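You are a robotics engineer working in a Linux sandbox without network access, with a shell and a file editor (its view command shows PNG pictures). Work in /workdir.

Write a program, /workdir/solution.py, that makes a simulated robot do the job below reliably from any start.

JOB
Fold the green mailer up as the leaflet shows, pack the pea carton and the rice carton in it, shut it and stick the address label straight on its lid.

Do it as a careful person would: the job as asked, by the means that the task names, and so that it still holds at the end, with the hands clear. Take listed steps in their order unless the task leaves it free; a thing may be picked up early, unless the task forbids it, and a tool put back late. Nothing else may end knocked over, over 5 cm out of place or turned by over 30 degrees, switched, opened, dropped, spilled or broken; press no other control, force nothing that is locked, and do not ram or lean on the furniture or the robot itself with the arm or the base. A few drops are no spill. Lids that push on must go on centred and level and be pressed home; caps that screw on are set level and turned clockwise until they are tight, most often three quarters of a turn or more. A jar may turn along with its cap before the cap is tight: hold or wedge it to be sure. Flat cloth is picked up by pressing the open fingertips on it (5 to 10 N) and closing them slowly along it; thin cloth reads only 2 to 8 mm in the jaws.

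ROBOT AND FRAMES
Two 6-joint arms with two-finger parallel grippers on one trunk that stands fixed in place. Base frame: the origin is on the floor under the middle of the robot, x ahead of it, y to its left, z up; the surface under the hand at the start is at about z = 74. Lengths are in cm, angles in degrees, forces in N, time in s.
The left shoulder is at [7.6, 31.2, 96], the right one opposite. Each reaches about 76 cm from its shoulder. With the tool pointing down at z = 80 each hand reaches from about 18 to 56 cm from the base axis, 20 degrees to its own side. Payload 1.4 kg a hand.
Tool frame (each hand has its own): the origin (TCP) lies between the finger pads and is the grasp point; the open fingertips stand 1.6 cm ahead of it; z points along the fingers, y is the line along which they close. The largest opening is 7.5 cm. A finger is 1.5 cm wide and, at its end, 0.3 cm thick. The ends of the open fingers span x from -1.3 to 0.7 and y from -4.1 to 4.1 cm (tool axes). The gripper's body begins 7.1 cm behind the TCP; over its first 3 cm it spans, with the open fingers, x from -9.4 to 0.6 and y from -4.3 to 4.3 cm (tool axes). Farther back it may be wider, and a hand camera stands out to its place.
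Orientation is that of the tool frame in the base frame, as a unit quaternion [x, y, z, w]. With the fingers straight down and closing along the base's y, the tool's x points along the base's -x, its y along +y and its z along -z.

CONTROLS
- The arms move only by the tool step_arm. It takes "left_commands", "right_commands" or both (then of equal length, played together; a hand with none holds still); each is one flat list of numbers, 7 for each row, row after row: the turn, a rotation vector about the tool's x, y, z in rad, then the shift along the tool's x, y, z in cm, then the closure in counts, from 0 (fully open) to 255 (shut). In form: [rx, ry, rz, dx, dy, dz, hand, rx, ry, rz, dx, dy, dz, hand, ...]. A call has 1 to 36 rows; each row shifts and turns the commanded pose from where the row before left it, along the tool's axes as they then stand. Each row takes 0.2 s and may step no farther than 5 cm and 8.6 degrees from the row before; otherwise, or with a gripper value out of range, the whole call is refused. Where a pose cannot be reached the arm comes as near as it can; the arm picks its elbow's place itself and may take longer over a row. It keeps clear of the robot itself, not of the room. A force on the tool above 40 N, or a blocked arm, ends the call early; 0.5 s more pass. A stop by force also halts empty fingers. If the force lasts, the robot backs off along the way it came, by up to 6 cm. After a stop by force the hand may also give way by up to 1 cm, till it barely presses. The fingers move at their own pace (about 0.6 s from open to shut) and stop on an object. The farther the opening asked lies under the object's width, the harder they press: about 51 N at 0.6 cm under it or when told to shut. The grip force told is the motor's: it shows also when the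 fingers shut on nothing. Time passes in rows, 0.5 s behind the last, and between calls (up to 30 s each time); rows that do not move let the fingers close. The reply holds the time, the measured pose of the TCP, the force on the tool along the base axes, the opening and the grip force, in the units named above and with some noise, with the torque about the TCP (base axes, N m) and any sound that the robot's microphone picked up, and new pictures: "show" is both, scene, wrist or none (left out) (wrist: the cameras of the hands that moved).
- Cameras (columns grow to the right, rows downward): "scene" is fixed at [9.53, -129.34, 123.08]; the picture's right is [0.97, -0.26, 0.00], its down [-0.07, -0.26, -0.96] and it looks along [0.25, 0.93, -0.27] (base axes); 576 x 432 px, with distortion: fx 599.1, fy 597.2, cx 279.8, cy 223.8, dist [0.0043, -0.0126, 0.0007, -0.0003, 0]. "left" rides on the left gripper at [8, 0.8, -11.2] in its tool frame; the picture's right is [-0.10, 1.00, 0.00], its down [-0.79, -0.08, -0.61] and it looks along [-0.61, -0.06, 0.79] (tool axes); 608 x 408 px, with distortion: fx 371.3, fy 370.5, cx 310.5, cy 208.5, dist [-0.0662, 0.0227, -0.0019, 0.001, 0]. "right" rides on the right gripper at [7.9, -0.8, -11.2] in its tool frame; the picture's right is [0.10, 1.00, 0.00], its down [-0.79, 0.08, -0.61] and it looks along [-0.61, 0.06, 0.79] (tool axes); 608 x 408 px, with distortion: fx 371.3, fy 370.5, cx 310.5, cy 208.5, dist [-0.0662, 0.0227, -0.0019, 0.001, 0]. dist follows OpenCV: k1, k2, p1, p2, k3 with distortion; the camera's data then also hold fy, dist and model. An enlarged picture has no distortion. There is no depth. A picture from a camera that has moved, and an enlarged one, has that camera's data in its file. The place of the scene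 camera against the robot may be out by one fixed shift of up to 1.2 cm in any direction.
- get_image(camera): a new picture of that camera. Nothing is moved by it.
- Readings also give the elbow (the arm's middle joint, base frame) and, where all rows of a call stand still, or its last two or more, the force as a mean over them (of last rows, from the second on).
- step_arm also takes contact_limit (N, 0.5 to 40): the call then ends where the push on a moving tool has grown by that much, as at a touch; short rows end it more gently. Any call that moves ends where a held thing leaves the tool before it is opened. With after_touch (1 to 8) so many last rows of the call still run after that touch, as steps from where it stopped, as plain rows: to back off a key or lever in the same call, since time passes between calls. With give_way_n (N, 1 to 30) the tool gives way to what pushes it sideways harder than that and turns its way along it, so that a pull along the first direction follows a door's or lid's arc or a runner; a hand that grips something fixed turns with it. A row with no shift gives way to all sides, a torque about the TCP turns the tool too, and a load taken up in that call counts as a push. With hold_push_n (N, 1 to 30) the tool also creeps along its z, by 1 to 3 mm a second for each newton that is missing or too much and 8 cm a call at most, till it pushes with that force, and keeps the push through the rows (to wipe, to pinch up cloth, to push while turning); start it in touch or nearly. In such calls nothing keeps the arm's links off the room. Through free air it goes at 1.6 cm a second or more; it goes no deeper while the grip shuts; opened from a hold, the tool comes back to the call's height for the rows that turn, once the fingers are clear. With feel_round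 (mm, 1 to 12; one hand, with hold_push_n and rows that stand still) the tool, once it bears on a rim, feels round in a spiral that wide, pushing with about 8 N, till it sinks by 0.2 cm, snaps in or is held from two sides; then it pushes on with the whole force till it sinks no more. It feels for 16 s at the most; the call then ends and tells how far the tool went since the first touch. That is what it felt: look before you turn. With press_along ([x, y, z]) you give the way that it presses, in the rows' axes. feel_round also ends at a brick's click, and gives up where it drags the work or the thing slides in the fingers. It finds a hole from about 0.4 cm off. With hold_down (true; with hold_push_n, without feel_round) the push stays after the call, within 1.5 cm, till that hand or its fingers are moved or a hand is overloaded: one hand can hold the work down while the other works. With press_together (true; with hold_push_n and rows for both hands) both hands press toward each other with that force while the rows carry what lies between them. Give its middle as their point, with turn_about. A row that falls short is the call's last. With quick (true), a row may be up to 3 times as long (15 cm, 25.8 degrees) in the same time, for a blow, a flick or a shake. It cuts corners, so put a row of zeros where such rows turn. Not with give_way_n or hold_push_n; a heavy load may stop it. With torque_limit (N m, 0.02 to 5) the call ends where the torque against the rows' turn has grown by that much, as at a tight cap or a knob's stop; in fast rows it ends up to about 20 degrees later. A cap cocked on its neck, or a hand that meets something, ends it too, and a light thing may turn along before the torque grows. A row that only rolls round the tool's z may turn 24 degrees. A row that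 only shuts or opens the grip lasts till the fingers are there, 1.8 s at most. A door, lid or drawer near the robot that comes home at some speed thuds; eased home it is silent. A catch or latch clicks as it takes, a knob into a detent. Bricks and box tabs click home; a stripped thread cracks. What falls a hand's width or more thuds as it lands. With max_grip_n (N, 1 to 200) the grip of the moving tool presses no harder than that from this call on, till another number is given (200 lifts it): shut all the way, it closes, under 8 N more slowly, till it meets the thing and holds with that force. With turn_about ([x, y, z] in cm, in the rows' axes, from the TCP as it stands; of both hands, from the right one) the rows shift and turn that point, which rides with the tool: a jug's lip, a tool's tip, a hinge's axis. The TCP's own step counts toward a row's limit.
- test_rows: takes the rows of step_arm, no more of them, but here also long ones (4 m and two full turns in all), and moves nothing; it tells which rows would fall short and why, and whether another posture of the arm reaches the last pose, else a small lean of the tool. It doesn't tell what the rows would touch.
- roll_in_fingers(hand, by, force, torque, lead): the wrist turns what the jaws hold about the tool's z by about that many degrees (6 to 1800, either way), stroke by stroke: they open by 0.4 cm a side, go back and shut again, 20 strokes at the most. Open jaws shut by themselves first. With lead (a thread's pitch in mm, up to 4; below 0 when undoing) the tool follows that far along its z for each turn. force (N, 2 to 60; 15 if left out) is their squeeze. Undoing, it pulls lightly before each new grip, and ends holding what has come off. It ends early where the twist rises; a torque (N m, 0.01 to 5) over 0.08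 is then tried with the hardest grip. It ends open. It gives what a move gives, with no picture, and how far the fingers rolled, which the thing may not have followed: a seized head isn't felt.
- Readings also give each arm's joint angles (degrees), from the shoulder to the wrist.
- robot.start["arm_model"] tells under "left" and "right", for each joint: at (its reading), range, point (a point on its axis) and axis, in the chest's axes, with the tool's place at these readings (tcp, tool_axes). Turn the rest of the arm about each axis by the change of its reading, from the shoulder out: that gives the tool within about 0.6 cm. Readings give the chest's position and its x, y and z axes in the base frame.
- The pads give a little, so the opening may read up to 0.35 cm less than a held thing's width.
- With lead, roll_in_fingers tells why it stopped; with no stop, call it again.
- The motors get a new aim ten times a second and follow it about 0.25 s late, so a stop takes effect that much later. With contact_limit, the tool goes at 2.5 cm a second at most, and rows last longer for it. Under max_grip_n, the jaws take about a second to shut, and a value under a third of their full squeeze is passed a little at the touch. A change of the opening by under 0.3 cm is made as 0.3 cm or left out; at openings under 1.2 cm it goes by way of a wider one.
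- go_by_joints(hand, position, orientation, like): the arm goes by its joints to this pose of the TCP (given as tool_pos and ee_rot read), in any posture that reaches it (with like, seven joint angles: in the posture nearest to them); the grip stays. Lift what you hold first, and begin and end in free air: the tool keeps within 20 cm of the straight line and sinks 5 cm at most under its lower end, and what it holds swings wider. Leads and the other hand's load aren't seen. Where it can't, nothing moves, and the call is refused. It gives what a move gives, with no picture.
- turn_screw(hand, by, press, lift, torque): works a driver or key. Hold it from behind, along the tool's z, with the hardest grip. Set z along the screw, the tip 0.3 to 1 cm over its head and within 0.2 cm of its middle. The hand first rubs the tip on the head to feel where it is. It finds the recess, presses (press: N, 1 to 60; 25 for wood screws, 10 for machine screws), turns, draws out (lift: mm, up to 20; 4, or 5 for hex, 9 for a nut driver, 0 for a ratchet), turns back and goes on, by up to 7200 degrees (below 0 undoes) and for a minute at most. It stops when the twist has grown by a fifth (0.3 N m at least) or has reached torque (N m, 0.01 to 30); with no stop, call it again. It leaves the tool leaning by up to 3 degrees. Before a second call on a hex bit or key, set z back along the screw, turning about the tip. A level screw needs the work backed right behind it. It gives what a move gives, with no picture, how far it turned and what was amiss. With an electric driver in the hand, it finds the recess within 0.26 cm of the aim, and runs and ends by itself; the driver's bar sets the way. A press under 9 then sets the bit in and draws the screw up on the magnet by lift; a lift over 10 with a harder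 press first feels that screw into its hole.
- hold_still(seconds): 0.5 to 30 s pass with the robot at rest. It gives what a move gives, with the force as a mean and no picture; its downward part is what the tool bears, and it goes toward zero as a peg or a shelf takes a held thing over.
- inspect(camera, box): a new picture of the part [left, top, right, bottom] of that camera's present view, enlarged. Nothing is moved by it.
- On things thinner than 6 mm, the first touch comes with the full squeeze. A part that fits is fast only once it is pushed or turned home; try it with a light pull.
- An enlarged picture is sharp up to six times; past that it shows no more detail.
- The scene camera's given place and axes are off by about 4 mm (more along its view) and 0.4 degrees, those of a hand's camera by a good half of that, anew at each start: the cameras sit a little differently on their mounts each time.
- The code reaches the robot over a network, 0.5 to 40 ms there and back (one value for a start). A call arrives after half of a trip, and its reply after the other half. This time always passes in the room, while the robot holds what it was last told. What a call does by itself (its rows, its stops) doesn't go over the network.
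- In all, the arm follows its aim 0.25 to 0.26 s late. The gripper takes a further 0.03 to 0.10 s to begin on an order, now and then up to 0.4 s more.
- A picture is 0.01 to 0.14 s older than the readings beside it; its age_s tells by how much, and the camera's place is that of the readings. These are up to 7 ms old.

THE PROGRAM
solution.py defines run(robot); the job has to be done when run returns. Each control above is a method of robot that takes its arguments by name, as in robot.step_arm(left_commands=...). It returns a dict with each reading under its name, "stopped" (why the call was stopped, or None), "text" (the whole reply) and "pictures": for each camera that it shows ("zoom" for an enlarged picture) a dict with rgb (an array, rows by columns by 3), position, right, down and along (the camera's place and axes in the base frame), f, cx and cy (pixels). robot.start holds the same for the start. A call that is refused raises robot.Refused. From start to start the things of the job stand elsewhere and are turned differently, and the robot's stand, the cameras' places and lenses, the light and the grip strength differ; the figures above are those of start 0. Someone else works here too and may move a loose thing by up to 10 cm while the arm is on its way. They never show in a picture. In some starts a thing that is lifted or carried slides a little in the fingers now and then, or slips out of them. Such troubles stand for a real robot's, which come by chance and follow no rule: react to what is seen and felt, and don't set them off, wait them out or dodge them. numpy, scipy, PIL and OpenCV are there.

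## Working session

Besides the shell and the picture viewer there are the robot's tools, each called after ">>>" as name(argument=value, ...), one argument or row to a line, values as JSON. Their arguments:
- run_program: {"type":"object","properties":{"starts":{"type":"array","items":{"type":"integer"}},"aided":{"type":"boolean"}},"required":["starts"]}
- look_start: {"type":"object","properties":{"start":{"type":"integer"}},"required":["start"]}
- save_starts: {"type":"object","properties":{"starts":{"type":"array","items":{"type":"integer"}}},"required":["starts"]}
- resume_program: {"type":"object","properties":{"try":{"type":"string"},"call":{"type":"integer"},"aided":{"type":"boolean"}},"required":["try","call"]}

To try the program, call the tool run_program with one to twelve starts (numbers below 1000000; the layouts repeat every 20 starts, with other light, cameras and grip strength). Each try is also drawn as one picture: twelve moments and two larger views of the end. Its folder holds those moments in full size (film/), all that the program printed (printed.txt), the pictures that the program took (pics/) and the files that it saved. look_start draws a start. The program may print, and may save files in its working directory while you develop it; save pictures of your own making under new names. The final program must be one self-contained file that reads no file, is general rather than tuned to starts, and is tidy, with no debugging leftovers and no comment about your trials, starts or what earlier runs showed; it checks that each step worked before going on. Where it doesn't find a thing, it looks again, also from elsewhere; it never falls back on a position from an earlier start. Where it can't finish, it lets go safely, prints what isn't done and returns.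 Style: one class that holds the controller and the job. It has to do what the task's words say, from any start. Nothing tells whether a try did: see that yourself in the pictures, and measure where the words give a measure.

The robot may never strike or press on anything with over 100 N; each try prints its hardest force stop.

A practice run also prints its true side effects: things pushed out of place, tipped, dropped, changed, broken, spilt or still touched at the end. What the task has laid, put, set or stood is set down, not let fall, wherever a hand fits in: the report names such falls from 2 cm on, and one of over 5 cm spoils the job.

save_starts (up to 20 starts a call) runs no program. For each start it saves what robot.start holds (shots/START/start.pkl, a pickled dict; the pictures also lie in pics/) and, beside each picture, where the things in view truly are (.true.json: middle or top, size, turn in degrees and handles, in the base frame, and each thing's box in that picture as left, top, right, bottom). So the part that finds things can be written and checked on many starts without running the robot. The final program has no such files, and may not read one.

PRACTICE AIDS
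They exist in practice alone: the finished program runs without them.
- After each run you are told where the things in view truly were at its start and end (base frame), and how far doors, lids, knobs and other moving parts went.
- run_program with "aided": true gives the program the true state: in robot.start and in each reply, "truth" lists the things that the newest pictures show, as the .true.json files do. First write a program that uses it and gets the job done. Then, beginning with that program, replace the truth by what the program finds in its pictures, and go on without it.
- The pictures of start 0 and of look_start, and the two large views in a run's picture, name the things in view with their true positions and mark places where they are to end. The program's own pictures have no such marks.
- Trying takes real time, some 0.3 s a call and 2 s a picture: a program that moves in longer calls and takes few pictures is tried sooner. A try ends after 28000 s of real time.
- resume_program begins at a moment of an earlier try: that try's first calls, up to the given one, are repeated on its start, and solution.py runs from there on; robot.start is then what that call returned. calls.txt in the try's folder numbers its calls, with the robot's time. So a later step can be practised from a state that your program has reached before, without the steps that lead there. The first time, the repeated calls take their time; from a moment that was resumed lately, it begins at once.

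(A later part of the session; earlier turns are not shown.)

```bash
cd /workdir; ls; wc -l src/*; cat src/a_head.py; cat src/b_ctrl.py
```

```text
pics
runs
shots
solution.py
src
start0
tools
  182 src/a_head.py
  257 src/b_ctrl.py
  358 src/c_vis.py
  441 src/d_fold.py
  324 src/e_pack.py
    2 src/z_run.py
 1564 total
"""Fold the green mailer up, pack the two cartons in it, shut it and stick the label on its lid.

Lengths are in cm, angles in degrees and forces in N. Most moves are given in the mailer's frame:
the origin lies on the table under the middle of its base, u points to the lid and v to the left.
They are written for the right hand and are mirrored for the left one.
"""
import re

import cv2
import numpy as np
from scipy.spatial.transform import Rotation

HANDS = ('left', 'right')
TABLE = 74.0
MIRROR = np.diag([1.0, -1.0, 1.0])

# The six joints: stiffness in N m/rad, the friction and the sag that a command has to lead by,
# and the most that they may turn in a row without making the arm ring.
JOINTS = [0, 1, 3, 4, 5, 6]
STIFFNESS = np.array([70, 75, 80, 11, 11, 10.0])
FRICTION = np.radians([0.21, 0.6, 0.5, 0.32, 0.38, 0.32])
SAG = np.radians([0, 0.05, -0.22, 0, 0, 0])
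PACE = np.radians([8, 8, 9, 13, 13, 15])

# The calibration: for each arm six joint zeros, its camera's mount and the tool's shift in the home
# posture; then the scene camera's pose. These are their spreads before anything is seen.
HOME = np.radians([0, 28, 82, 70, 90, 0])
SLOT = {'left': 0, 'right': 15, 'scene': 30}
SPREAD = np.array(2 * [0.6, 0.7, 0.8, 3, 1.8, 3, 0.2, 0.2, 0.2, 0.25, 0.25, 0.25, 0.15, 0.15, 0.15]
                  + [0.8, 0.8, 0.8, 0.4, 0.4, 0.4])

CARD_COLOUR = np.array([79.0, 117.0, 89.0])
CARTON = (9.5, 5.4, 2.8)
BOARD = (32.0, 17.0)
FEEDER_TOP = 8.4
LID_TOP = 5.6


def vec(*values):
    return np.array(values, float)


def sind(angle):
    return np.sin(np.radians(angle))


def cosd(angle):
    return np.cos(np.radians(angle))


def turn(axis, angle):
    """Matrix of a turn about a unit axis."""
    x, y, z = axis
    cross = np.array([[0, -z, y], [z, 0, -x], [-y, x, 0]], float)
    return np.eye(3) + sind(angle) * cross + (1 - cosd(angle)) * cross @ cross


def rx(angle):
    return turn((1, 0, 0), angle)


def ry(angle):
    return turn((0, 1, 0), angle)


def rz(angle):
    return turn((0, 0, 1), angle)


def spin(degrees):
    """Matrix of a rotation vector in degrees."""
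    size = np.linalg.norm(degrees)
    return turn(degrees / size, size) if size > 1e-9 else np.eye(3)


def rotvec(matrix):
    """Rotation vector of a matrix, in radians."""
    sine = vec(matrix[2, 1] - matrix[1, 2], matrix[0, 2] - matrix[2, 0], matrix[1, 0] - matrix[0, 1]) / 2
    size = np.linalg.norm(sine)
    if size < 1e-4:
        return Rotation.from_matrix(matrix).as_rotvec()
    return sine * np.arctan2(size, (np.trace(matrix) - 1) / 2) / size


def lean(forward=0.0, inward=0.0, yaw=0.0):
    """A hand that points down, turned by yaw (0: it closes along v), then tilted in and forward."""
    return ry(-forward) @ rx(inward) @ rz(yaw) @ np.diag([-1.0, 1.0, -1.0])


def via(point, axes, width=0.0, finger=0, rows=1, force=(0, 0, 0), tip=1.6):
    """A waypoint for the middle of the fingertips, or for the pad of the finger at tool y = +-1."""
    return dict(point=vec(*point), axes=axes, width=width, rows=rows, force=vec(*force),
                offset=vec(0, finger * width / 2, tip))


def face(outline):
    """The corners of a flat outline, points along its rim and the rim's direction at each."""
    corners = np.array([(u, v, 0) for u, v in outline], float)
    if np.cross(corners, np.roll(corners, -1, 0)).sum() < 0:
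        corners = corners[::-1]
    points, along = [], []
    for a, b in zip(corners, np.roll(corners, -1, 0)):
        length = np.linalg.norm(b - a)
        count = max(1, round(length / 0.7))
        points += [a + (b - a) * (i + 0.5) / count for i in range(count)]
        along += [(b - a) / length] * count
    return corners, np.array(points), np.array(along)


def rectangle(u0, u1, v0, v1):
    return [(u0, v0), (u1, v0), (u1, v1), (u0, v1)]


def blank():
    """The mailer's panels, lying flat: name -> (parent, point on the crease, its axis, face)."""
    def both_halves(half):
        return face(half + [(u, -v) for u, v in half[::-1]])

    panels = {
        'base': (None, vec(6.15, 0, 0), (0, 1, 0), face(rectangle(-6.15, 6.15, -10.3, 10.3))),
        'front': ('base', vec(-6.15, 0, 0), (0, 1, 0),
                  both_halves([(-10.45, 0.4), (-10.8, 0.9), (-11.48, 1.15), (-11.48, 10), (-6.15, 10)])),
        'back': ('base', vec(6.15, 0, 0), (0, -1, 0), face(rectangle(6.15, 11.5, -10, 10))),
        'lid': ('back', vec(11.5, 0, 0), (0, -1, 0), face(rectangle(11.5, 23.5, -9.3, 9.3))),
        'flap': ('lid', vec(23.5, 0, 0), (0, -1, 0),
                 both_halves([(28.15, 6.65), (27.42, 8.2), (26.1, 8.75), (23.5, 8.78)]))}
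    ear = [(6.45, 10), (11.26, 10), (11.05, 13.3), (9.7, 15.78), (6.5, 15.79)]
    wing = [(11.82, 9.3), (22.8, 9.3), (21.26, 13.6), (16.76, 13.6), (14.15, 12.27), (12.36, 10.73)]
    for side, sign in (('left ', 1), ('right ', -1)):
        for name, parent, crease, outline in (
                ('back ear', 'back', 10, ear),
                ('front ear', 'front', 10, [(-u, v) for u, v in ear]),
                ('wall', 'base', 10.3, rectangle(-6.2, 6.2, 10.3, 15.7)),
                ('top', side + 'wall', 15.7, rectangle(-5.87, 5.87, 15.7, 16.3)),
                ('inner', side + 'top', 16.3, [(-5.86, 16.3), (5.86, 16.3), (5.58, 21.5), (-5.58, 21.5)]),
                ('wing', 'lid', 9.3, wing)):
            panels[side + name] = (parent, vec(0, sign * crease, 0), (sign, 0, 0),
                                   face([(u, sign * v) for u, v in outline]))
    return panels


PANELS = blank()
CARTON_FACES = [(axes, offset, face(rectangle(-a / 2, a / 2, -b / 2, b / 2))) for axes, offset, a, b in (
    (np.eye(3), vec(0, 0, CARTON[2] / 2), CARTON[0], CARTON[1]),
    (rx(90), vec(0, CARTON[1] / 2, 0), CARTON[0], CARTON[2]),
    (rx(90), vec(0, -CARTON[1] / 2, 0), CARTON[0], CARTON[2]),
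    (ry(90), vec(CARTON[0] / 2, 0, 0), CARTON[2], CARTON[1]),
    (ry(90), vec(-CARTON[0] / 2, 0, 0), CARTON[2], CARTON[1]))]
CONTENTS_FACE = face(rectangle(-5.2, 5.4, -7.8, 7.8))
# The label's origin is the middle of the line where its loose end bends.
LABEL_FACE = face(rectangle(0, 6.15, -5, 5))
LABEL_END = face(rectangle(-3.05, 0, -5, 5))

# Where a hand waits: with its camera over the mailer, or out of the other hand's way.
PARK = via((-3, -19, 19), lean(8, 5, 80), 7.5)
ASIDE = via((-4, -25, 17), lean(10, 16, 75), 7.5)


class MailerJob:
    """The controller of both arms, the vision and the steps of the job."""

    def __init__(self, robot):
        self.robot = robot
        self.reading = robot.start
        self.chain = {hand: self.read_chain(hand) for hand in HANDS}
        self.calibration = np.zeros(len(SPREAD))
        self.covariance = np.diag(SPREAD ** 2)
        self.gain = {camera: np.ones(3) for camera in SLOT}
        self.scene = robot.start['pictures']['scene']
        self.mailer = dict(x=42.0, y=0.0, z=0.15, yaw=0.0)
        self.loose = {}
        self.found = {}
        self.edge = None
        self.carrying = None
        self.heard = ''
        self.work, self.other = 'right', 'left'
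        self.set_frame(self.mailer)
        self.aim, self.sent, self.joints, self.lead, self.friction, self.last = {}, {}, {}, {}, {}, {}
        self.unsure = set()
        for hand in HANDS:
            self.restart(hand)

    # ------------------------------------------------------------------ kinematics

    def read_chain(self, hand):
        model, chest = self.robot.start['arm_model'][hand], vec(*self.robot.start['chest position'])
        axes = np.array(model['axis'], float)[JOINTS]
        return dict(at=np.radians(model['at'])[JOINTS], range=np.radians(model['range'])[JOINTS],
                    points=np.array(model['point'])[JOINTS] + chest, tcp=chest + model['tcp'],
                    axes=axes / np.linalg.norm(axes, axis=1)[:, None],
                    tool=Rotation.from_matrix(np.array(model['tool_axes']).T).as_matrix())

    def forward(self, hand, joints):
        """The tool's place and axes, and a point and the axis of each joint."""
        chain = self.chain[hand]
        turned, shift, points, axes = np.eye(3), np.zeros(3), [], []
        for point, axis, angle in zip(chain['points'], chain['axes'], np.degrees(joints - chain['at'])):
            points.append(turned @ point + shift)
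            axes.append(turned @ axis)
            step = turn(axis, angle)
            shift = shift + turned @ (point - step @ point)
            turned = turned @ step
        return turned @ chain['tcp'] + shift, turned @ chain['tool'], np.array(points), np.array(axes)

    def inverse(self, hand, place, tool, joints, lead=0.0):
        """Joints that come nearest to a pose, and how far short they fall in cm and in degrees."""
        limits = self.chain[hand]['range'] + (self.zeros(hand) - lead)[:, None]
        low = limits[:, 0] + np.radians([3, 3, 26, 2.5, 3, 3])
        high = limits[:, 1] - np.radians([3, 3, 3, 2.5, 3, 3])
        joints, place = np.clip(joints, low, high), place - self.shift(hand)
        for _ in range(30):
            at, axes, points, joint_axes = self.forward(hand, joints)
            error = np.r_[place - at, 6 * rotvec(tool @ axes.T)]
            jacobian = np.vstack([np.cross(joint_axes, at - points).T, 6 * joint_axes.T])
            damping = (0.2 + 12 * min(np.linalg.norm(error), 1)) * np.eye(6)
            for _ in range(2):
                step = np.linalg.solve(jacobian.T @ jacobian + damping, jacobian.T @ error)
                blocked = ((joints <= low) & (step < 0)) | ((joints >= high) & (step > 0))
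                if not blocked.any():
                    break
                jacobian[:, blocked] = 0
            size = np.abs(step).max()
            joints = np.clip(joints + step * 0.3 / max(size, 0.3), low, high)
            if size < 2e-3:
                break
        return joints, np.linalg.norm(error[:3]), np.degrees(np.linalg.norm(error[3:]) / 6)

    def shortfall(self, hand, waypoint):
        """How badly the arm misses a waypoint, and the joints that it would take."""
        goal = self.in_base(hand, waypoint)
        way = goal['place'] - self.chain[hand]['points'][0]
        joints = np.r_[np.arctan2(way[1], way[0]) * self.chain[hand]['axes'][0][2], HOME[1:]]
        for _ in range(4):
            joints, cm, degrees = self.inverse(hand, goal['place'], goal['axes'], joints)
        return cm + degrees / 3, joints

    def zeros(self, hand):
        return np.radians(self.calibration[SLOT[hand]:SLOT[hand] + 6])

    def shift(self, hand):
        """What has to be added to the tool's place that the true joints give."""
        drift = self.forward(hand, HOME + self.zeros(hand))[0] - self.forward(hand, HOME)[0]
        return self.calibration[SLOT[hand] + 12:SLOT[hand] + 15] - drift

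    def slopes(self, hand, joints):
        """How the tool shifts, in cm, and turns for a degree at each joint."""
        tcp, _, points, axes = self.forward(hand, joints + self.zeros(hand))
        return np.vstack([np.radians(np.cross(axes, tcp - points)).T, axes.T])

    def read_joints(self, hand):
        return np.radians(self.reading[hand + '_joint angles'])[JOINTS]

    def read_pose(self, hand):
        return vec(*self.reading[hand + '_tool_pos']), Rotation.from_quat(self.reading[hand + '_ee_rot']).as_matrix()

    def pose(self, hand):
        """Where the tool truly is: its reading, corrected by the calibration."""
        place, axes = self.read_pose(hand)
        read = self.forward(hand, self.read_joints(hand))
        true = self.forward(hand, self.read_joints(hand) + self.zeros(hand))
        return place + true[0] - read[0] + self.shift(hand), true[1] @ read[1].T @ axes

    # ------------------------------------------------------------------ motion

    def set_frame(self, thing, z=0.0):
        self.origin, self.axes = vec(thing['x'], thing['y'], TABLE + z), rz(thing['yaw'])

    def use(self, hand):
        self.work, self.other = hand, HANDS[hand == 'left']

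    def in_base(self, hand, waypoint):
        if 'place' in waypoint:
            return waypoint
        side = MIRROR if hand == 'left' else np.eye(3)
        axes, offset = self.axes @ side @ waypoint['axes'] @ side, side @ waypoint['offset']
        return dict(waypoint, axes=axes, offset=offset, force=self.axes @ side @ waypoint['force'],
                    place=self.origin + self.axes @ side @ waypoint['point'] - axes @ offset)

    def local(self, hand, point):
        """A point of the base frame in the terms of this hand's waypoints."""
        return (MIRROR if hand == 'left' else np.eye(3)) @ self.axes.T @ (point - self.origin)

    def tip(self, hand=None):
        """Where the point of the hand is that its last waypoint was given for."""
        hand = hand or self.work
        place, axes = self.pose(hand)
        return self.local(hand, place + axes @ self.aim[hand]['offset'])

    def width(self, hand=None):
        return self.reading[(hand or self.work) + '_width']

    def restart(self, hand, sent=None):
        """Plan on from where the hand stands."""
        place, axes = self.pose(hand)
        before = self.aim.get(hand, dict(width=self.width(hand), offset=vec(0, 0, 1.6)))
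        self.aim[hand] = dict(before, place=place, axes=axes, force=np.zeros(3), rows=1)
        self.sent[hand] = sent or self.read_pose(hand)
        self.joints[hand] = self.last[hand] = self.read_joints(hand) + self.zeros(hand)
        self.lead[hand], self.friction[hand] = np.zeros(6), np.zeros(6)
        self.unsure.add(hand)

    def command(self, hand, goal):
        """The pose to ask for so that the soft arm comes to the goal and pushes with its force."""
        joints = self.inverse(hand, goal['place'], goal['axes'], self.joints[hand], self.lead[hand])[0]
        place, axes, points, joint_axes = self.forward(hand, joints)
        levers = np.cross(joint_axes, place + axes @ goal['offset'] - points)
        spring = levers @ goal['force'] / 100 / STIFFNESS
        spring /= max(1, np.linalg.norm(spring @ levers) / 8.5, np.linalg.norm(spring @ joint_axes) / 0.26)
        self.friction[hand] = np.clip(self.friction[hand] + (joints + spring - self.last[hand]) / 0.007, -1, 1)
        self.joints[hand], self.last[hand] = joints, joints + spring
        self.lead[hand] = spring + self.friction[hand] * FRICTION + SAG
        return self.forward(hand, joints + self.lead[hand] - self.zeros(hand))[:2]

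    def plan(self, ways):
        """Rows for each hand, the pose that each row asks for and the waypoint that it leads to."""
        rows, poses, leads_to = {hand: [] for hand in ways}, {hand: [] for hand in ways}, []
        for index in range(max(len(way) for way in ways.values())):
            count, legs = 1, {}
            for hand, way in ways.items():
                start, end = self.aim[hand], way[min(index, len(way) - 1)]
                twist = np.degrees(rotvec(start['axes'].T @ end['axes']))
                legs[hand], self.aim[hand] = (start, end, twist), end
                shift = end['place'] - start['place']
                lands = (end['place'] + end['axes'] @ end['offset'])[2] < TABLE + 1.3
                count = int(np.ceil(max(count, end['rows'] if index < len(way) else 1, np.linalg.norm(twist) / 7,
                                        np.linalg.norm(shift) / 3, -shift[2] * lands / 0.7,
                                        np.linalg.norm(end['force'] - start['force']) / 5)))
            for part in np.arange(1, count + 1) / count:
                steps, before = {}, dict(self.last)
                for hand, (start, end, twist) in legs.items():
                    goal = {key: start[key] + part * (end[key] - start[key])
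                            for key in ('place', 'width', 'offset', 'force')}
                    place, axes = self.command(hand, dict(goal, axes=start['axes'] @ spin(part * twist)))
                    steps[hand] = (place - self.sent[hand][0], rotvec(self.sent[hand][1].T @ axes),
                                   round(255 * (1 - np.clip(goal['width'], 0, 7.5) / 7.5)))
                split = 1 + int(max(max(np.linalg.norm(shift) / 4.8, np.linalg.norm(twist) / 0.145,
                                        (np.abs(self.last[hand] - before[hand]) / PACE).max())
                                    for hand, (shift, twist, _) in steps.items()))
                leads_to += [index] * split
                for hand, (shift, twist, closure) in steps.items():
                    for _ in range(split):
                        place, axes = self.sent[hand]
                        rows[hand].append([*twist / split, *axes.T @ shift / split, closure])
                        self.sent[hand] = place + shift / split, axes @ spin(np.degrees(twist / split))
                        poses[hand].append(self.sent[hand])
        return rows, poses, leads_to

    def move(self, work=(), other=(), grip=None, resumed=0, **named):
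        """Take the hands through their waypoints together.

        After a jolt a hand that holds the work presses again, a little less, and the move goes on more
        slowly. Raises RuntimeError where that doesn't help.
        """
        named = {**named, **{hand: way for hand, way in ((self.work, work), (self.other, other)) if way}}
        ways = {hand: [self.in_base(hand, point) for point in way] for hand, way in named.items()}
        rows, poses, leads_to = self.plan(ways)
        for first in range(0, len(leads_to), 36):
            order = {hand + '_commands': np.ravel(rows[hand][first:first + 36]).tolist() for hand in ways}
            self.reading = self.robot.step_arm(show='none', **order, **({'max_grip_n': grip} if grip else {}))
            self.heard += self.reading['text']
            stopped = self.reading['stopped']
            short = re.search(r'out of reach.*?row (\d+)', self.reading['text'])
            if not stopped and not short:
                continue
            holding = {hand: self.aim[hand] for hand in HANDS if hand not in ways}
            row = short if not stopped else re.search(r'row (\d+)', stopped)
            row = min(first + (int(row.group(1)) - 1 if row else 0), len(leads_to) - 1)
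            for hand in ways:
                self.restart(hand, None if stopped else poses[hand][row])
                self.aim[hand]['width'] = 7.5 * (1 - rows[hand][row][6] / 255)
            for hand in holding if stopped else ():
                self.restart(hand)
            if resumed > 2 or stopped and ('blocked' in stopped or 'left the tool' in stopped and self.carrying):
                raise RuntimeError(stopped or 'a pose is out of reach')
            for hand, aim in holding.items():
                if stopped and aim['force'].any():
                    self.move(resumed=resumed + 1, **{hand: [dict(aim, rows=5, force=0.85 * aim['force'])]})
            index = leads_to[row] + (not stopped)
            if index <= leads_to[-1]:
                rest = {hand: way[min(index, len(way) - 1):] for hand, way in ways.items()}
                self.move(grip=grip, resumed=resumed + 1,
                          **{hand: [dict(way[0], rows=way[0]['rows'] + 2)] + way[1:] for hand, way in rest.items()})
            return

    def both(self, way):
        self.move(left=way, right=way)

    def wait(self, seconds):
        self.reading = self.robot.hold_still(seconds=seconds)

    def resync(self):
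        """In free air, give each hand whose commanded pose is in doubt an absolute one."""
        for hand in sorted(self.unsure):
            place, axes = self.read_pose(hand)
            place = place + vec(0, 0, 0.5)
            try:
                self.reading = self.robot.go_by_joints(
                    hand=hand, position=place.tolist(), like=list(self.reading[hand + '_joint angles']),
                    orientation=Rotation.from_matrix(axes).as_quat().tolist())
            except self.robot.Refused:
                continue
            self.restart(hand, (place, axes))
            self.unsure.discard(hand)

    def rise(self, hand, height=14.0, back=0.0, width=None):
        """Waypoints that take the push off a hand, draw it back along its fingers and lift it."""
        place, axes = self.pose(hand)
        here = dict(self.aim[hand], place=place, axes=axes, force=np.zeros(3), rows=3)
        here['width'] = here['width'] if width is None else width
        place = place - back * axes[:, 2] + vec(0, 0, 1.5)
        high = vec(place[0], place[1], max(place[2], TABLE + height))
        return [here, dict(here, place=place, rows=2), dict(here, place=high, rows=1)]

    def park(self):
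        """Take both hands up beside the mailer, from where their cameras see it."""
        x, y, yaw = (self.mailer[key] for key in ('x', 'y', 'yaw'))
        self.set_frame(dict(x=np.clip(x, 36, 44), y=np.clip(y, -12, 12), yaw=np.clip(yaw, -8, 8)))
        self.both([PARK])
        self.resync()
        self.set_frame(self.mailer)

    def retreat(self):
        """Let go of whatever is pinched and get clear of the work."""
        for _ in range(2):
            try:
                self.move(grip=200, **{hand: self.rise(hand, 19, 4, min(7.5, self.width(hand) + 1.5))
                                       for hand in HANDS})
                self.carrying = None
                return self.park()
            except (RuntimeError, self.robot.Refused):
                for hand in HANDS:
                    self.restart(hand)

    def press(self, hand, point, axes, force, above=9.0):
        """Come down on a point with shut fingers and keep pushing on it."""
        point = vec(*point)
        self.move(**{hand: [via(point + (0, 0, above), axes), via(point + (0, 0, 2), axes)]})
        self.move(**{hand: [via(point, axes, rows=3), via(point, axes, rows=5, force=(0, 0, -force))]})
```

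```bash
cd /workdir; cat src/e_pack.py
```

```text
    # ------------------------------------------------------------------ packing

    def carton_grip(self, carton):
        """Set the frame under a carton, facing the way that the left hand takes it best; give the hand's axes."""
        choices = []
        for yaw in (carton['yaw'], carton['yaw'] + 180):
            self.set_frame(dict(carton, yaw=yaw), carton['z'] - CARTON[2] / 2)
            for roll in (0, 4, -4, 8, -8, 12, -12, 16, -16):
                axes = rx(roll) @ lean(30)
                misses = [self.shortfall('left', via(point, axes, tip=0)) for point in ((-1, 0, 2), (-2, 0, 10))]
                outward = max(0, carton['y'] - 12 * sind(yaw) - 52)
                choices.append((30 * misses[0][0] + 8 * misses[1][0] + abs(roll) + 2 * abs(misses[0][1][5]) + outward,
                                yaw, roll))
        _, yaw, roll = min(choices)
        self.set_frame(dict(carton, yaw=yaw), carton['z'] - CARTON[2] / 2)
        return rx(roll) @ lean(30)

    def pick_carton(self, kind):
        """Take a carton across its width and lift it; give its state as it lay, or None."""
        carton = self.find(kind)
        axes = self.carton_grip(carton)
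        self.move([via((-3, 0, 15), axes, 7.5, tip=0), via((-1.5, 0, 7), axes, 7.5, rows=4, tip=0)])
        seen = self.see_thing([self.view('left')], kind, carton)
        if not seen or np.hypot(seen['x'] - carton['x'], seen['y'] - carton['y']) > 2.5:
            self.move([via((-3, 0, 15), axes, 7.5, tip=0)])
            return None
        heading = np.degrees(np.arctan2(self.axes[1, 0], self.axes[0, 0]))
        self.set_frame(dict(seen, yaw=heading + (seen['yaw'] - heading + 90) % 180 - 90), seen['z'] - CARTON[2] / 2)
        self.move([via((-1, 0, 5.5), axes, 7.5, tip=0), via((-1, 0, 2), axes, 7.5, rows=4, tip=0)])
        self.move([via((-1, 0, 2), axes, rows=6, tip=0)], grip=25)
        if abs(self.width() - CARTON[1]) > 0.6:
            self.move([via((-1, 0, 2), axes, 7.5, rows=4, tip=0), via((-3, 0, 15), axes, 7.5, tip=0)], grip=200)
            return None
        self.carrying = kind
        self.move([via((-1, 0, 5), axes, rows=3, tip=0), via((-2, 0, 10.5), axes, tip=0)])
        return seen

    def carton_in_hand(self, kind):
        """How far along the fingers' plane the carried carton lies from where it was taken: shift and pitch."""
        middle = self.origin + self.axes @ MIRROR @ (self.tip() + (1, 0, -0.6))
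        guess = dict(x=middle[0], y=middle[1], z=middle[2] - TABLE, yaw=self.mailer['yaw'])
        state, doubt, agreeing = self.fit([self.view(camera) for camera in SLOT], kind, guess,
                                          dict(x=1, y=0.4, z=0.8, yaw=3, pitch=10, roll=5))
        if agreeing < 25 or doubt['pitch'] > 3 or doubt['x'] > 0.4:
            return np.zeros(3), 0.0
        shift = self.axes.T @ (vec(state['x'], state['y'], TABLE + state['z']) - middle)
        return np.clip(shift, -2, 2) * (1, 0, 1), np.clip(state['pitch'], -15, 15)

    def is_packed(self, kind):
        """Whether the carton's top shows inside the mailer."""
        patch = np.array([[(u, v, 3.1) for u in np.arange(-3, 3.1)] for v in np.arange(-8, 8.1, 0.5)])
        for hand in HANDS:
            view = self.view(hand)
            coloured = self.sample(self.colours(view, kind)[1], self.project(view, patch @ self.axes.T + self.origin))
            if (coloured > 0).sum() > 30:
                return True
        return False

    def pack(self, kind, v, attempt):
        self.use('left')
        self.loose = {}
        if attempt and self.is_packed(kind):
            return True
        self.move([via((-3, -26, 19), lean(10, 0, 30), 7.5)], [ASIDE])
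        if self.pick_carton(kind):
            self.set_frame(self.mailer)
            self.move([via((-2.5, -16, 11.5), lean(30), force=(0, 0, 1), tip=0),
                       via((-1.2, v, 10.5), lean(30), rows=3, force=(0, 0, 1), tip=0)])
            if abs(self.width() - CARTON[1]) < 0.6:
                shift, pitch = self.carton_in_hand(kind)
                axes, offset = lean(30 + pitch), ry(-pitch) @ (vec(-1, 0, 0.6) - shift)

                def over(u, z, width=0.0, rows=3, force=0.0):
                    return via(vec(u, v, z) + offset, axes, width, rows=rows, force=(0, 0, force), tip=0)

                self.move([over(0, 7.7, force=1), over(0, 2.6, rows=5, force=1), over(0.4, 1.7, force=-2),
                           over(0.4, 1.7, rows=2, force=-2)])
                self.carrying = None
                self.move([over(0.4, 1.8, 6.5, 4), over(-0.5, 8.5, 6.5)], grip=200)
        self.carrying = None
        self.move(self.rise(self.work, 17, width=7.5), grip=200)
        self.look()
        return self.is_packed(kind)

    # ------------------------------------------------------------------ shutting

    @staticmethod
    def on_lid(opening, along, ahead, v):
        """A point so far along the lid and so far before its inside, with the lid open by an angle."""
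        return vec(6.15 - along * cosd(opening) - ahead * sind(opening), v,
                   5.5 + along * sind(opening) - ahead * cosd(opening))

    def crease_wings(self, attempt):
        """Pinch both wings of the upright lid and turn them forward."""
        def wing(angle, width=0.0, back=0.0, rows=2, down=0.0):
            axes = rz(-angle) @ lean(0, 48, 90)
            point = self.on_lid(90, 7, 2 * sind(angle), -9.3 - 2 * cosd(angle)) - back * axes[:, 2]
            return via(point, axes, width, rows=rows, force=(0, 0, -down))

        wings = [hand + ' wing' for hand in HANDS]
        self.loose = dict.fromkeys(wings, (0, 80))
        start = max(0.0, min(self.mailer.get(name, 0) for name in wings))
        self.both([wing(start, 5, 9), wing(start, 5, 4), wing(start, 5, rows=3), wing(start, rows=4), wing(start)])
        self.both([wing(angle, down=2) for angle in np.linspace(start, 70, 5)[1:]])
        for first, second in (HANDS, HANDS[::-1]):
            self.move(**{first: [wing(85, down=2), wing(102, down=2), wing(102, down=2, rows=10), wing(85), wing(68)],
                         second: [wing(68, down=2)]})
        self.both([wing(60), wing(60, 4, rows=3), wing(60, 4, 6)])
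        self.look(**dict.fromkeys(wings, 54))
        return all(self.mailer[name] > 30 for name in wings)

    def hold_carton(self, work):
        """The other hand holds the packed box down by a carton while the working hand starts on its way."""
        holding = lean(18, 24, 80)
        self.move(work, [via((-5, -15, 16), holding), via((-3, -6.2, 13), holding)])
        self.press(self.other, (-2, -3.4, 3.1), holding, 14, 5)

    def fold_wing(self, hand, attempt):
        """Squeeze a wing nearly flat against the lid, so that it springs back to square."""
        self.use(hand)
        self.loose = {hand + ' wing': (40, 110)}

        def wing(angle, gap, force=0.0, radius=(2.6, 2.0, 3.0)[attempt % 3], out=0.0, rows=3):
            ahead = radius * sind(angle) - 0.15 * cosd(angle)
            point = self.on_lid(90, 7.2, ahead, -9.3 - radius * cosd(angle) - 0.15 * sind(angle) - out)
            return via(point, lean(0, 60, 90), ahead + 0.15 + gap, 1, rows, (0, force * sind(angle), 0))

        self.hold_carton([via((0, -24, 17), lean(5, 45, 90), 4)])
        self.move([wing(48, 1.3, out=8, rows=2), wing(48, 1.6, out=1.7, rows=2), wing(55, 1.6, rows=2),
                   wing(75, 1.5, 3.5), wing(95, 1.3, 6.5), wing(115, 0.8, 7), wing(135, 0.3, 7, 2.9),
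                   wing(150, 0, 6, 3.2), wing(160, 0, 6, 3.2)], grip=20)
        squeezed = 0.7 < self.width() < 2.4
        self.wait(2)
        self.move([wing(140, 0.3, 3, 3.2), wing(115, 0.7, 2, 3.2), wing(95, 1.9, 0, 3.2),
                   wing(90, 1.9, 0, 3.2, 2.5, 2), wing(90, 1.9, 0, 3.2, 6, 2)], grip=200)
        self.move(other=self.rise(self.other))
        self.look(**{hand + ' wing': 90 if squeezed else 55})
        return squeezed

    def crease_flap(self, attempt):
        """Pinch the tuck flap from the side and fold it forward, leaning the lid back meanwhile."""
        self.use('right' if self.mailer['y'] < -4 else 'left')
        self.loose = {'flap': (0, 80), 'lid': (-20, 20)}

        def flap(angle, opening=90.0, width=0.0, out=0.0, rows=2, inward=0.0, back=0.0):
            point = self.on_lid(opening, 12 + 2.8 * cosd(angle), 2.8 * sind(angle), -6.2 - out)
            force = inward * vec(cosd(opening), 0, -sind(opening)) + back * vec(sind(opening), 0, cosd(opening))
            return via(point, ry(opening - angle - 90) @ lean(0, 50, 90), width, rows=rows, force=force)

        start = max(0.0, self.mailer.get('flap', 0))
        self.hold_carton([via((2, -22, 21), lean(0, 45, 90), 5)])
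        self.move([flap(start, width=5, out=10), flap(start, width=5, out=4), flap(start, width=5, rows=3),
                   flap(start, rows=4), flap(start)])
        pinched = self.width() > 0.1
        if pinched:
            self.move([flap(start + part * (108 - start), 90 + 30 * part, inward=2, back=5 * min(1, 0.3 + 2 * part))
                       for part in np.linspace(0.15, 1, 6)])
            self.wait(3)
            self.move([flap(88, 108, back=1.5), flap(68, 94), flap(54, 86)])
            start = 54
        self.move([flap(start, 88, 3, rows=4), flap(start, 88, 3, 6)])
        self.move(other=self.rise(self.other))
        self.look(flap=start)
        return pinched

    def shut_lid(self, attempt):
        """Astride the lid's ridge, bend the flap under and carry the lid down; the other hand presses it home."""
        def ridge(opening, angle, forward, width, inward=0.0, down=0.0, above=0.0):
            point = self.on_lid(opening, 12 + 3.3 * cosd(angle) + 0.15 * sind(angle) + above,
                                3.3 * sind(angle) - 0.15 * cosd(angle), -2)
            force = inward * vec(cosd(opening), 0, -sind(opening)) - down * vec(sind(opening), 0, cosd(opening))
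            return via(point, lean(forward, 36, 90), width, 1, 3, force)

        self.loose = {'lid': (0, 90), 'flap': (40, 100)}
        if self.mailer.get('lid', 0) > 85:
            return True
        self.move([via((0, -14, 25), lean(5, 40, 90), 4), ridge(90, 55, 0, 4, above=3.5), ridge(90, 55, 0, 4),
                   ridge(90, 75, 0, 4, 3), ridge(87, 90, 0, 4, 5)], [ASIDE])
        self.move([ridge(*step) for step in (
            (78, 96, 0, 4, 5.5, 1.5), (66, 102, 0, 3.9, 5.5, 2.3), (56, 110, 2, 3.7, 5, 2.3), (46, 118, 11, 3.45, 4, 2.3),
            (36, 120, 20, 3.45, 3, 2.3), (26, 120, 30, 3.45, 2.5, 2.3), (19, 120, 35, 3.45, 2, 2.3),
            (14, 118, 36, 3.5, 2, 2.5))])
        pressing = lean(5, 36, 90)
        self.move(other=[via((-2, -13, 14), pressing), via((-2.5, -6.3, 10), pressing),
                         via((-2.5, -6.3, 7.6), pressing, rows=4, force=(0, 0, -2))])
        self.move(self.rise(self.work, 12, 3.5, 4.2) + [ASIDE])
        self.move(other=[via((-2.8, -6.3, LID_TOP), pressing, rows=rows, force=(0, 0, -15)) for rows in (6, 4)])
        self.move(other=self.rise(self.other))
        self.look(lid=90, flap=90)
        return self.mailer['lid'] > 85

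    # ------------------------------------------------------------------ label

    def peel_label(self):
        """Pinch the label's loose end and twist it off the feeder; give where its origin lies in the tool."""
        label = self.find('label')
        self.set_frame(label, label['z'])
        forward = next((angle for angle in (45, 40, 35, 30) if all(
            self.shortfall('right', via(point, lean(angle, 27, -90)))[0] < 0.6
            for point in ((-3.5, 0, -2), (-2.5, 0, 5)))), 25)
        axes, back = lean(forward, 27, -90), vec(-sind(forward), 0, cosd(forward))
        low = -1.4 * cosd(forward) / sind(forward)
        width = min((1.4 - low) / sind(forward), 7.5)
        self.move([via((-6, 0, 10), axes, width, -1), via((-5.5, 0, 2), axes, width, -1, 4)])
        seen = self.see_thing([self.view('right')], 'label', label)
        if not seen or np.hypot(seen['x'] - label['x'], seen['y'] - label['y']) > 2:
            self.move([via((-6, 0, 10), axes, width, -1)])
            return None
        self.set_frame(seen, seen['z'])
        self.move([via((-5, 0, low), axes, width, -1, 2), via((-1.95, 0, low), axes, width, -1, 3),
                   via((-1.75, 0, 1), axes, width - 1, -1, 4), via(1.4 * back, axes, 0.6, rows=5),
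                   via(1.2 * back, axes, 0.6, rows=2, force=-back)])
        point = self.tip()
        self.move([via(point, axes, 0.6, rows=2), via(point, axes, rows=6)])
        point, (tcp, tool) = self.tip(), self.pose('right')
        for twist in (-19, 19, -26, 26):
            self.move([via(point, axes @ rz(twist), rows=5), via(point, axes, rows=4),
                       via(point + (0, 0, 1.8), axes, rows=4)])
            if self.tip()[2] - point[2] > 1.2:
                self.move([via(point + (-1, 0, 7), axes)])
                return tool.T @ (self.origin - tcp)
            self.move([via(point, axes, rows=3)])
        self.move([via(point, axes, 2, rows=4), via(point + 5 * back, axes, 2, rows=3), via((-6, 0, 10), axes, 2)])
        return None

    def label_in_hand(self, origin):
        """The state of the carried label, or None if it isn't there."""
        views, (tcp, tool) = [self.view(camera) for camera in SLOT], self.pose('right')
        x, y, z = tcp + tool @ origin - (0, 0, TABLE)
        state = max((dict(x=x, y=y, z=z, yaw=self.mailer['yaw'], pitch=pitch) for pitch in range(-20, 61, 10)),
                    key=lambda tried: self.cover(views, 'label', tried) @ (1, -0.3))
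        state = self.fit(views, 'label', state, dict(x=0.8, y=0.8, z=0.6, yaw=8, pitch=12, roll=6, bend=10))[0]
        coloured, missing = self.cover(views, 'label', state)
        return state if coloured > 40 and missing < coloured else None

    def stick_label(self, attempt):
        """Lay the label on the lid, far edge first, and press it on with the other hand."""
        self.use('right')
        self.loose = {'lid': (60, 90)}
        self.move([via((-3, -26, 19), lean(10, 0, 20), 7.5)], [ASIDE])
        origin = self.peel_label()
        self.set_frame(self.mailer)
        if origin is None:
            return False
        axes, hinge = lean(38, 27, -90), vec(-1.4, -2, LID_TOP)
        self.move([via(hinge + (-1, -10, 10), axes), via(hinge + (0, 0, 8), axes, rows=4)])
        label = self.label_in_hand(origin)
        if label is None:
            self.move([ASIDE])
            return False
        straighten = rx(-np.clip(label['roll'], -8, 8)) @ rz(self.mailer['yaw'] - label['yaw'])
        grip = straighten @ (self.tip() - self.local('right', vec(label['x'], label['y'], TABLE + label['z'])))
        axes = straighten @ axes

        def laid(angle, above=0.0, force=0.0):
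            point = hinge + grip + vec(6.15 * (1 - cosd(angle)), 0, 6.15 * sind(angle) + above)
            return via(point, axes, rows=3, force=(0, 0, -force))

        pitch = max(label['pitch'], 0)
        self.move([laid(pitch, 1.5)] + [laid(angle, 0.1) for angle in np.linspace(pitch, 0, 4)] + [laid(0, force=1)])
        pressing = lean(0, 42, 90)
        self.move(other=[via((3, -10, 15), pressing)])
        self.press(self.other, (2.6, 0, LID_TOP), pressing, 10, 5)
        point = self.tip()
        self.move([via(point, axes, 1, rows=4), via(point + 4.5 * vec(-sind(38), 0, cosd(38)), axes, 1, rows=5),
                   via((-9, -10, 15), axes, 1), via((-6, -24, 18), lean(15, 16, -10), 7.5), ASIDE])
        self.move(other=self.rise(self.other, 8))
        pressing = lean(8, 25, 90)
        for u, v in ((3.9, -1.8), (3.9, 5.8), (0.3, 2), (-3.2, 5.4), (-3.2, 2), (-3.2, -1.4)):
            self.move(other=[via((u, v, LID_TOP + 2), pressing), via((u, v, LID_TOP), pressing, rows=2),
                             via((u, v, LID_TOP), pressing, rows=4, force=(0, 0, -9)),
                             via((u, v, LID_TOP), pressing, rows=2, force=(0, 0, -9)),
                             via((u, v, LID_TOP), pressing, rows=2), via((u, v, LID_TOP + 2), pressing)])
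        self.move(other=self.rise(self.other))
        self.look()
        x, y, _ = self.origin + self.axes @ hinge
        stuck = self.see_thing([self.view(hand) for hand in HANDS], 'label',
                               dict(x=x, y=y, z=LID_TOP, yaw=self.mailer['yaw']))
        if not stuck or abs(stuck['yaw'] - self.mailer['yaw']) > 10:
            print('The label may not lie straight on the lid.')
        return True

    # ------------------------------------------------------------------ the job

    def steps(self):
        """What isn't done if the step fails, the step with its arguments, and how often it is tried."""
        return [('the blank does not lie ready', self.place_blank, (), 5),
                ('the front wall is not raised', self.raise_front, (), 3),
                ('the front wall does not stand', self.fold_front, (), 3),
                ('the back wall does not stand', self.fold_back, (), 3),
                ('the right ears are not folded in', self.fold_ears, ('right',), 3),
                ('the left ears are not folded in', self.fold_ears, ('left',), 3),
                ('the right side is not locked', self.fold_side, ('right',), 4),
                ('the left side is not locked', self.fold_side, ('left',), 4),
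                ('the pea carton is not packed', self.pack, ('pea', 3.9), 5),
                ('the rice carton is not packed', self.pack, ('rice', -3.9), 5),
                ('the lid wings are not creased', self.crease_wings, (), 3),
                ('the right lid wing is not folded', self.fold_wing, ('right',), 3),
                ('the left lid wing is not folded', self.fold_wing, ('left',), 3),
                ('the tuck flap is not folded', self.crease_flap, (), 3),
                ('the lid is not shut', self.shut_lid, (), 3),
                ('the label is not stuck on', self.stick_label, (), 4)]

    def succeeds(self, step, arguments, attempt):
        """Try a step once; after a stop, get clear and see where the mailer is."""
        try:
            return step(*arguments, attempt)
        except (RuntimeError, self.robot.Refused):
            self.retreat()
            self.look()
            return False

    def run(self):
        undone = 'the things of the job are not found'
        try:
            self.survey()
            for undone, step, arguments, tries in self.steps():
                if not any(self.succeeds(step, arguments, attempt) for attempt in range(tries)):
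                    raise RuntimeError('the step failed each time')
        except (RuntimeError, self.robot.Refused) as reason:
            self.retreat()
            print(f'Not finished: {undone} ({reason}); the steps after that are not done.')
```

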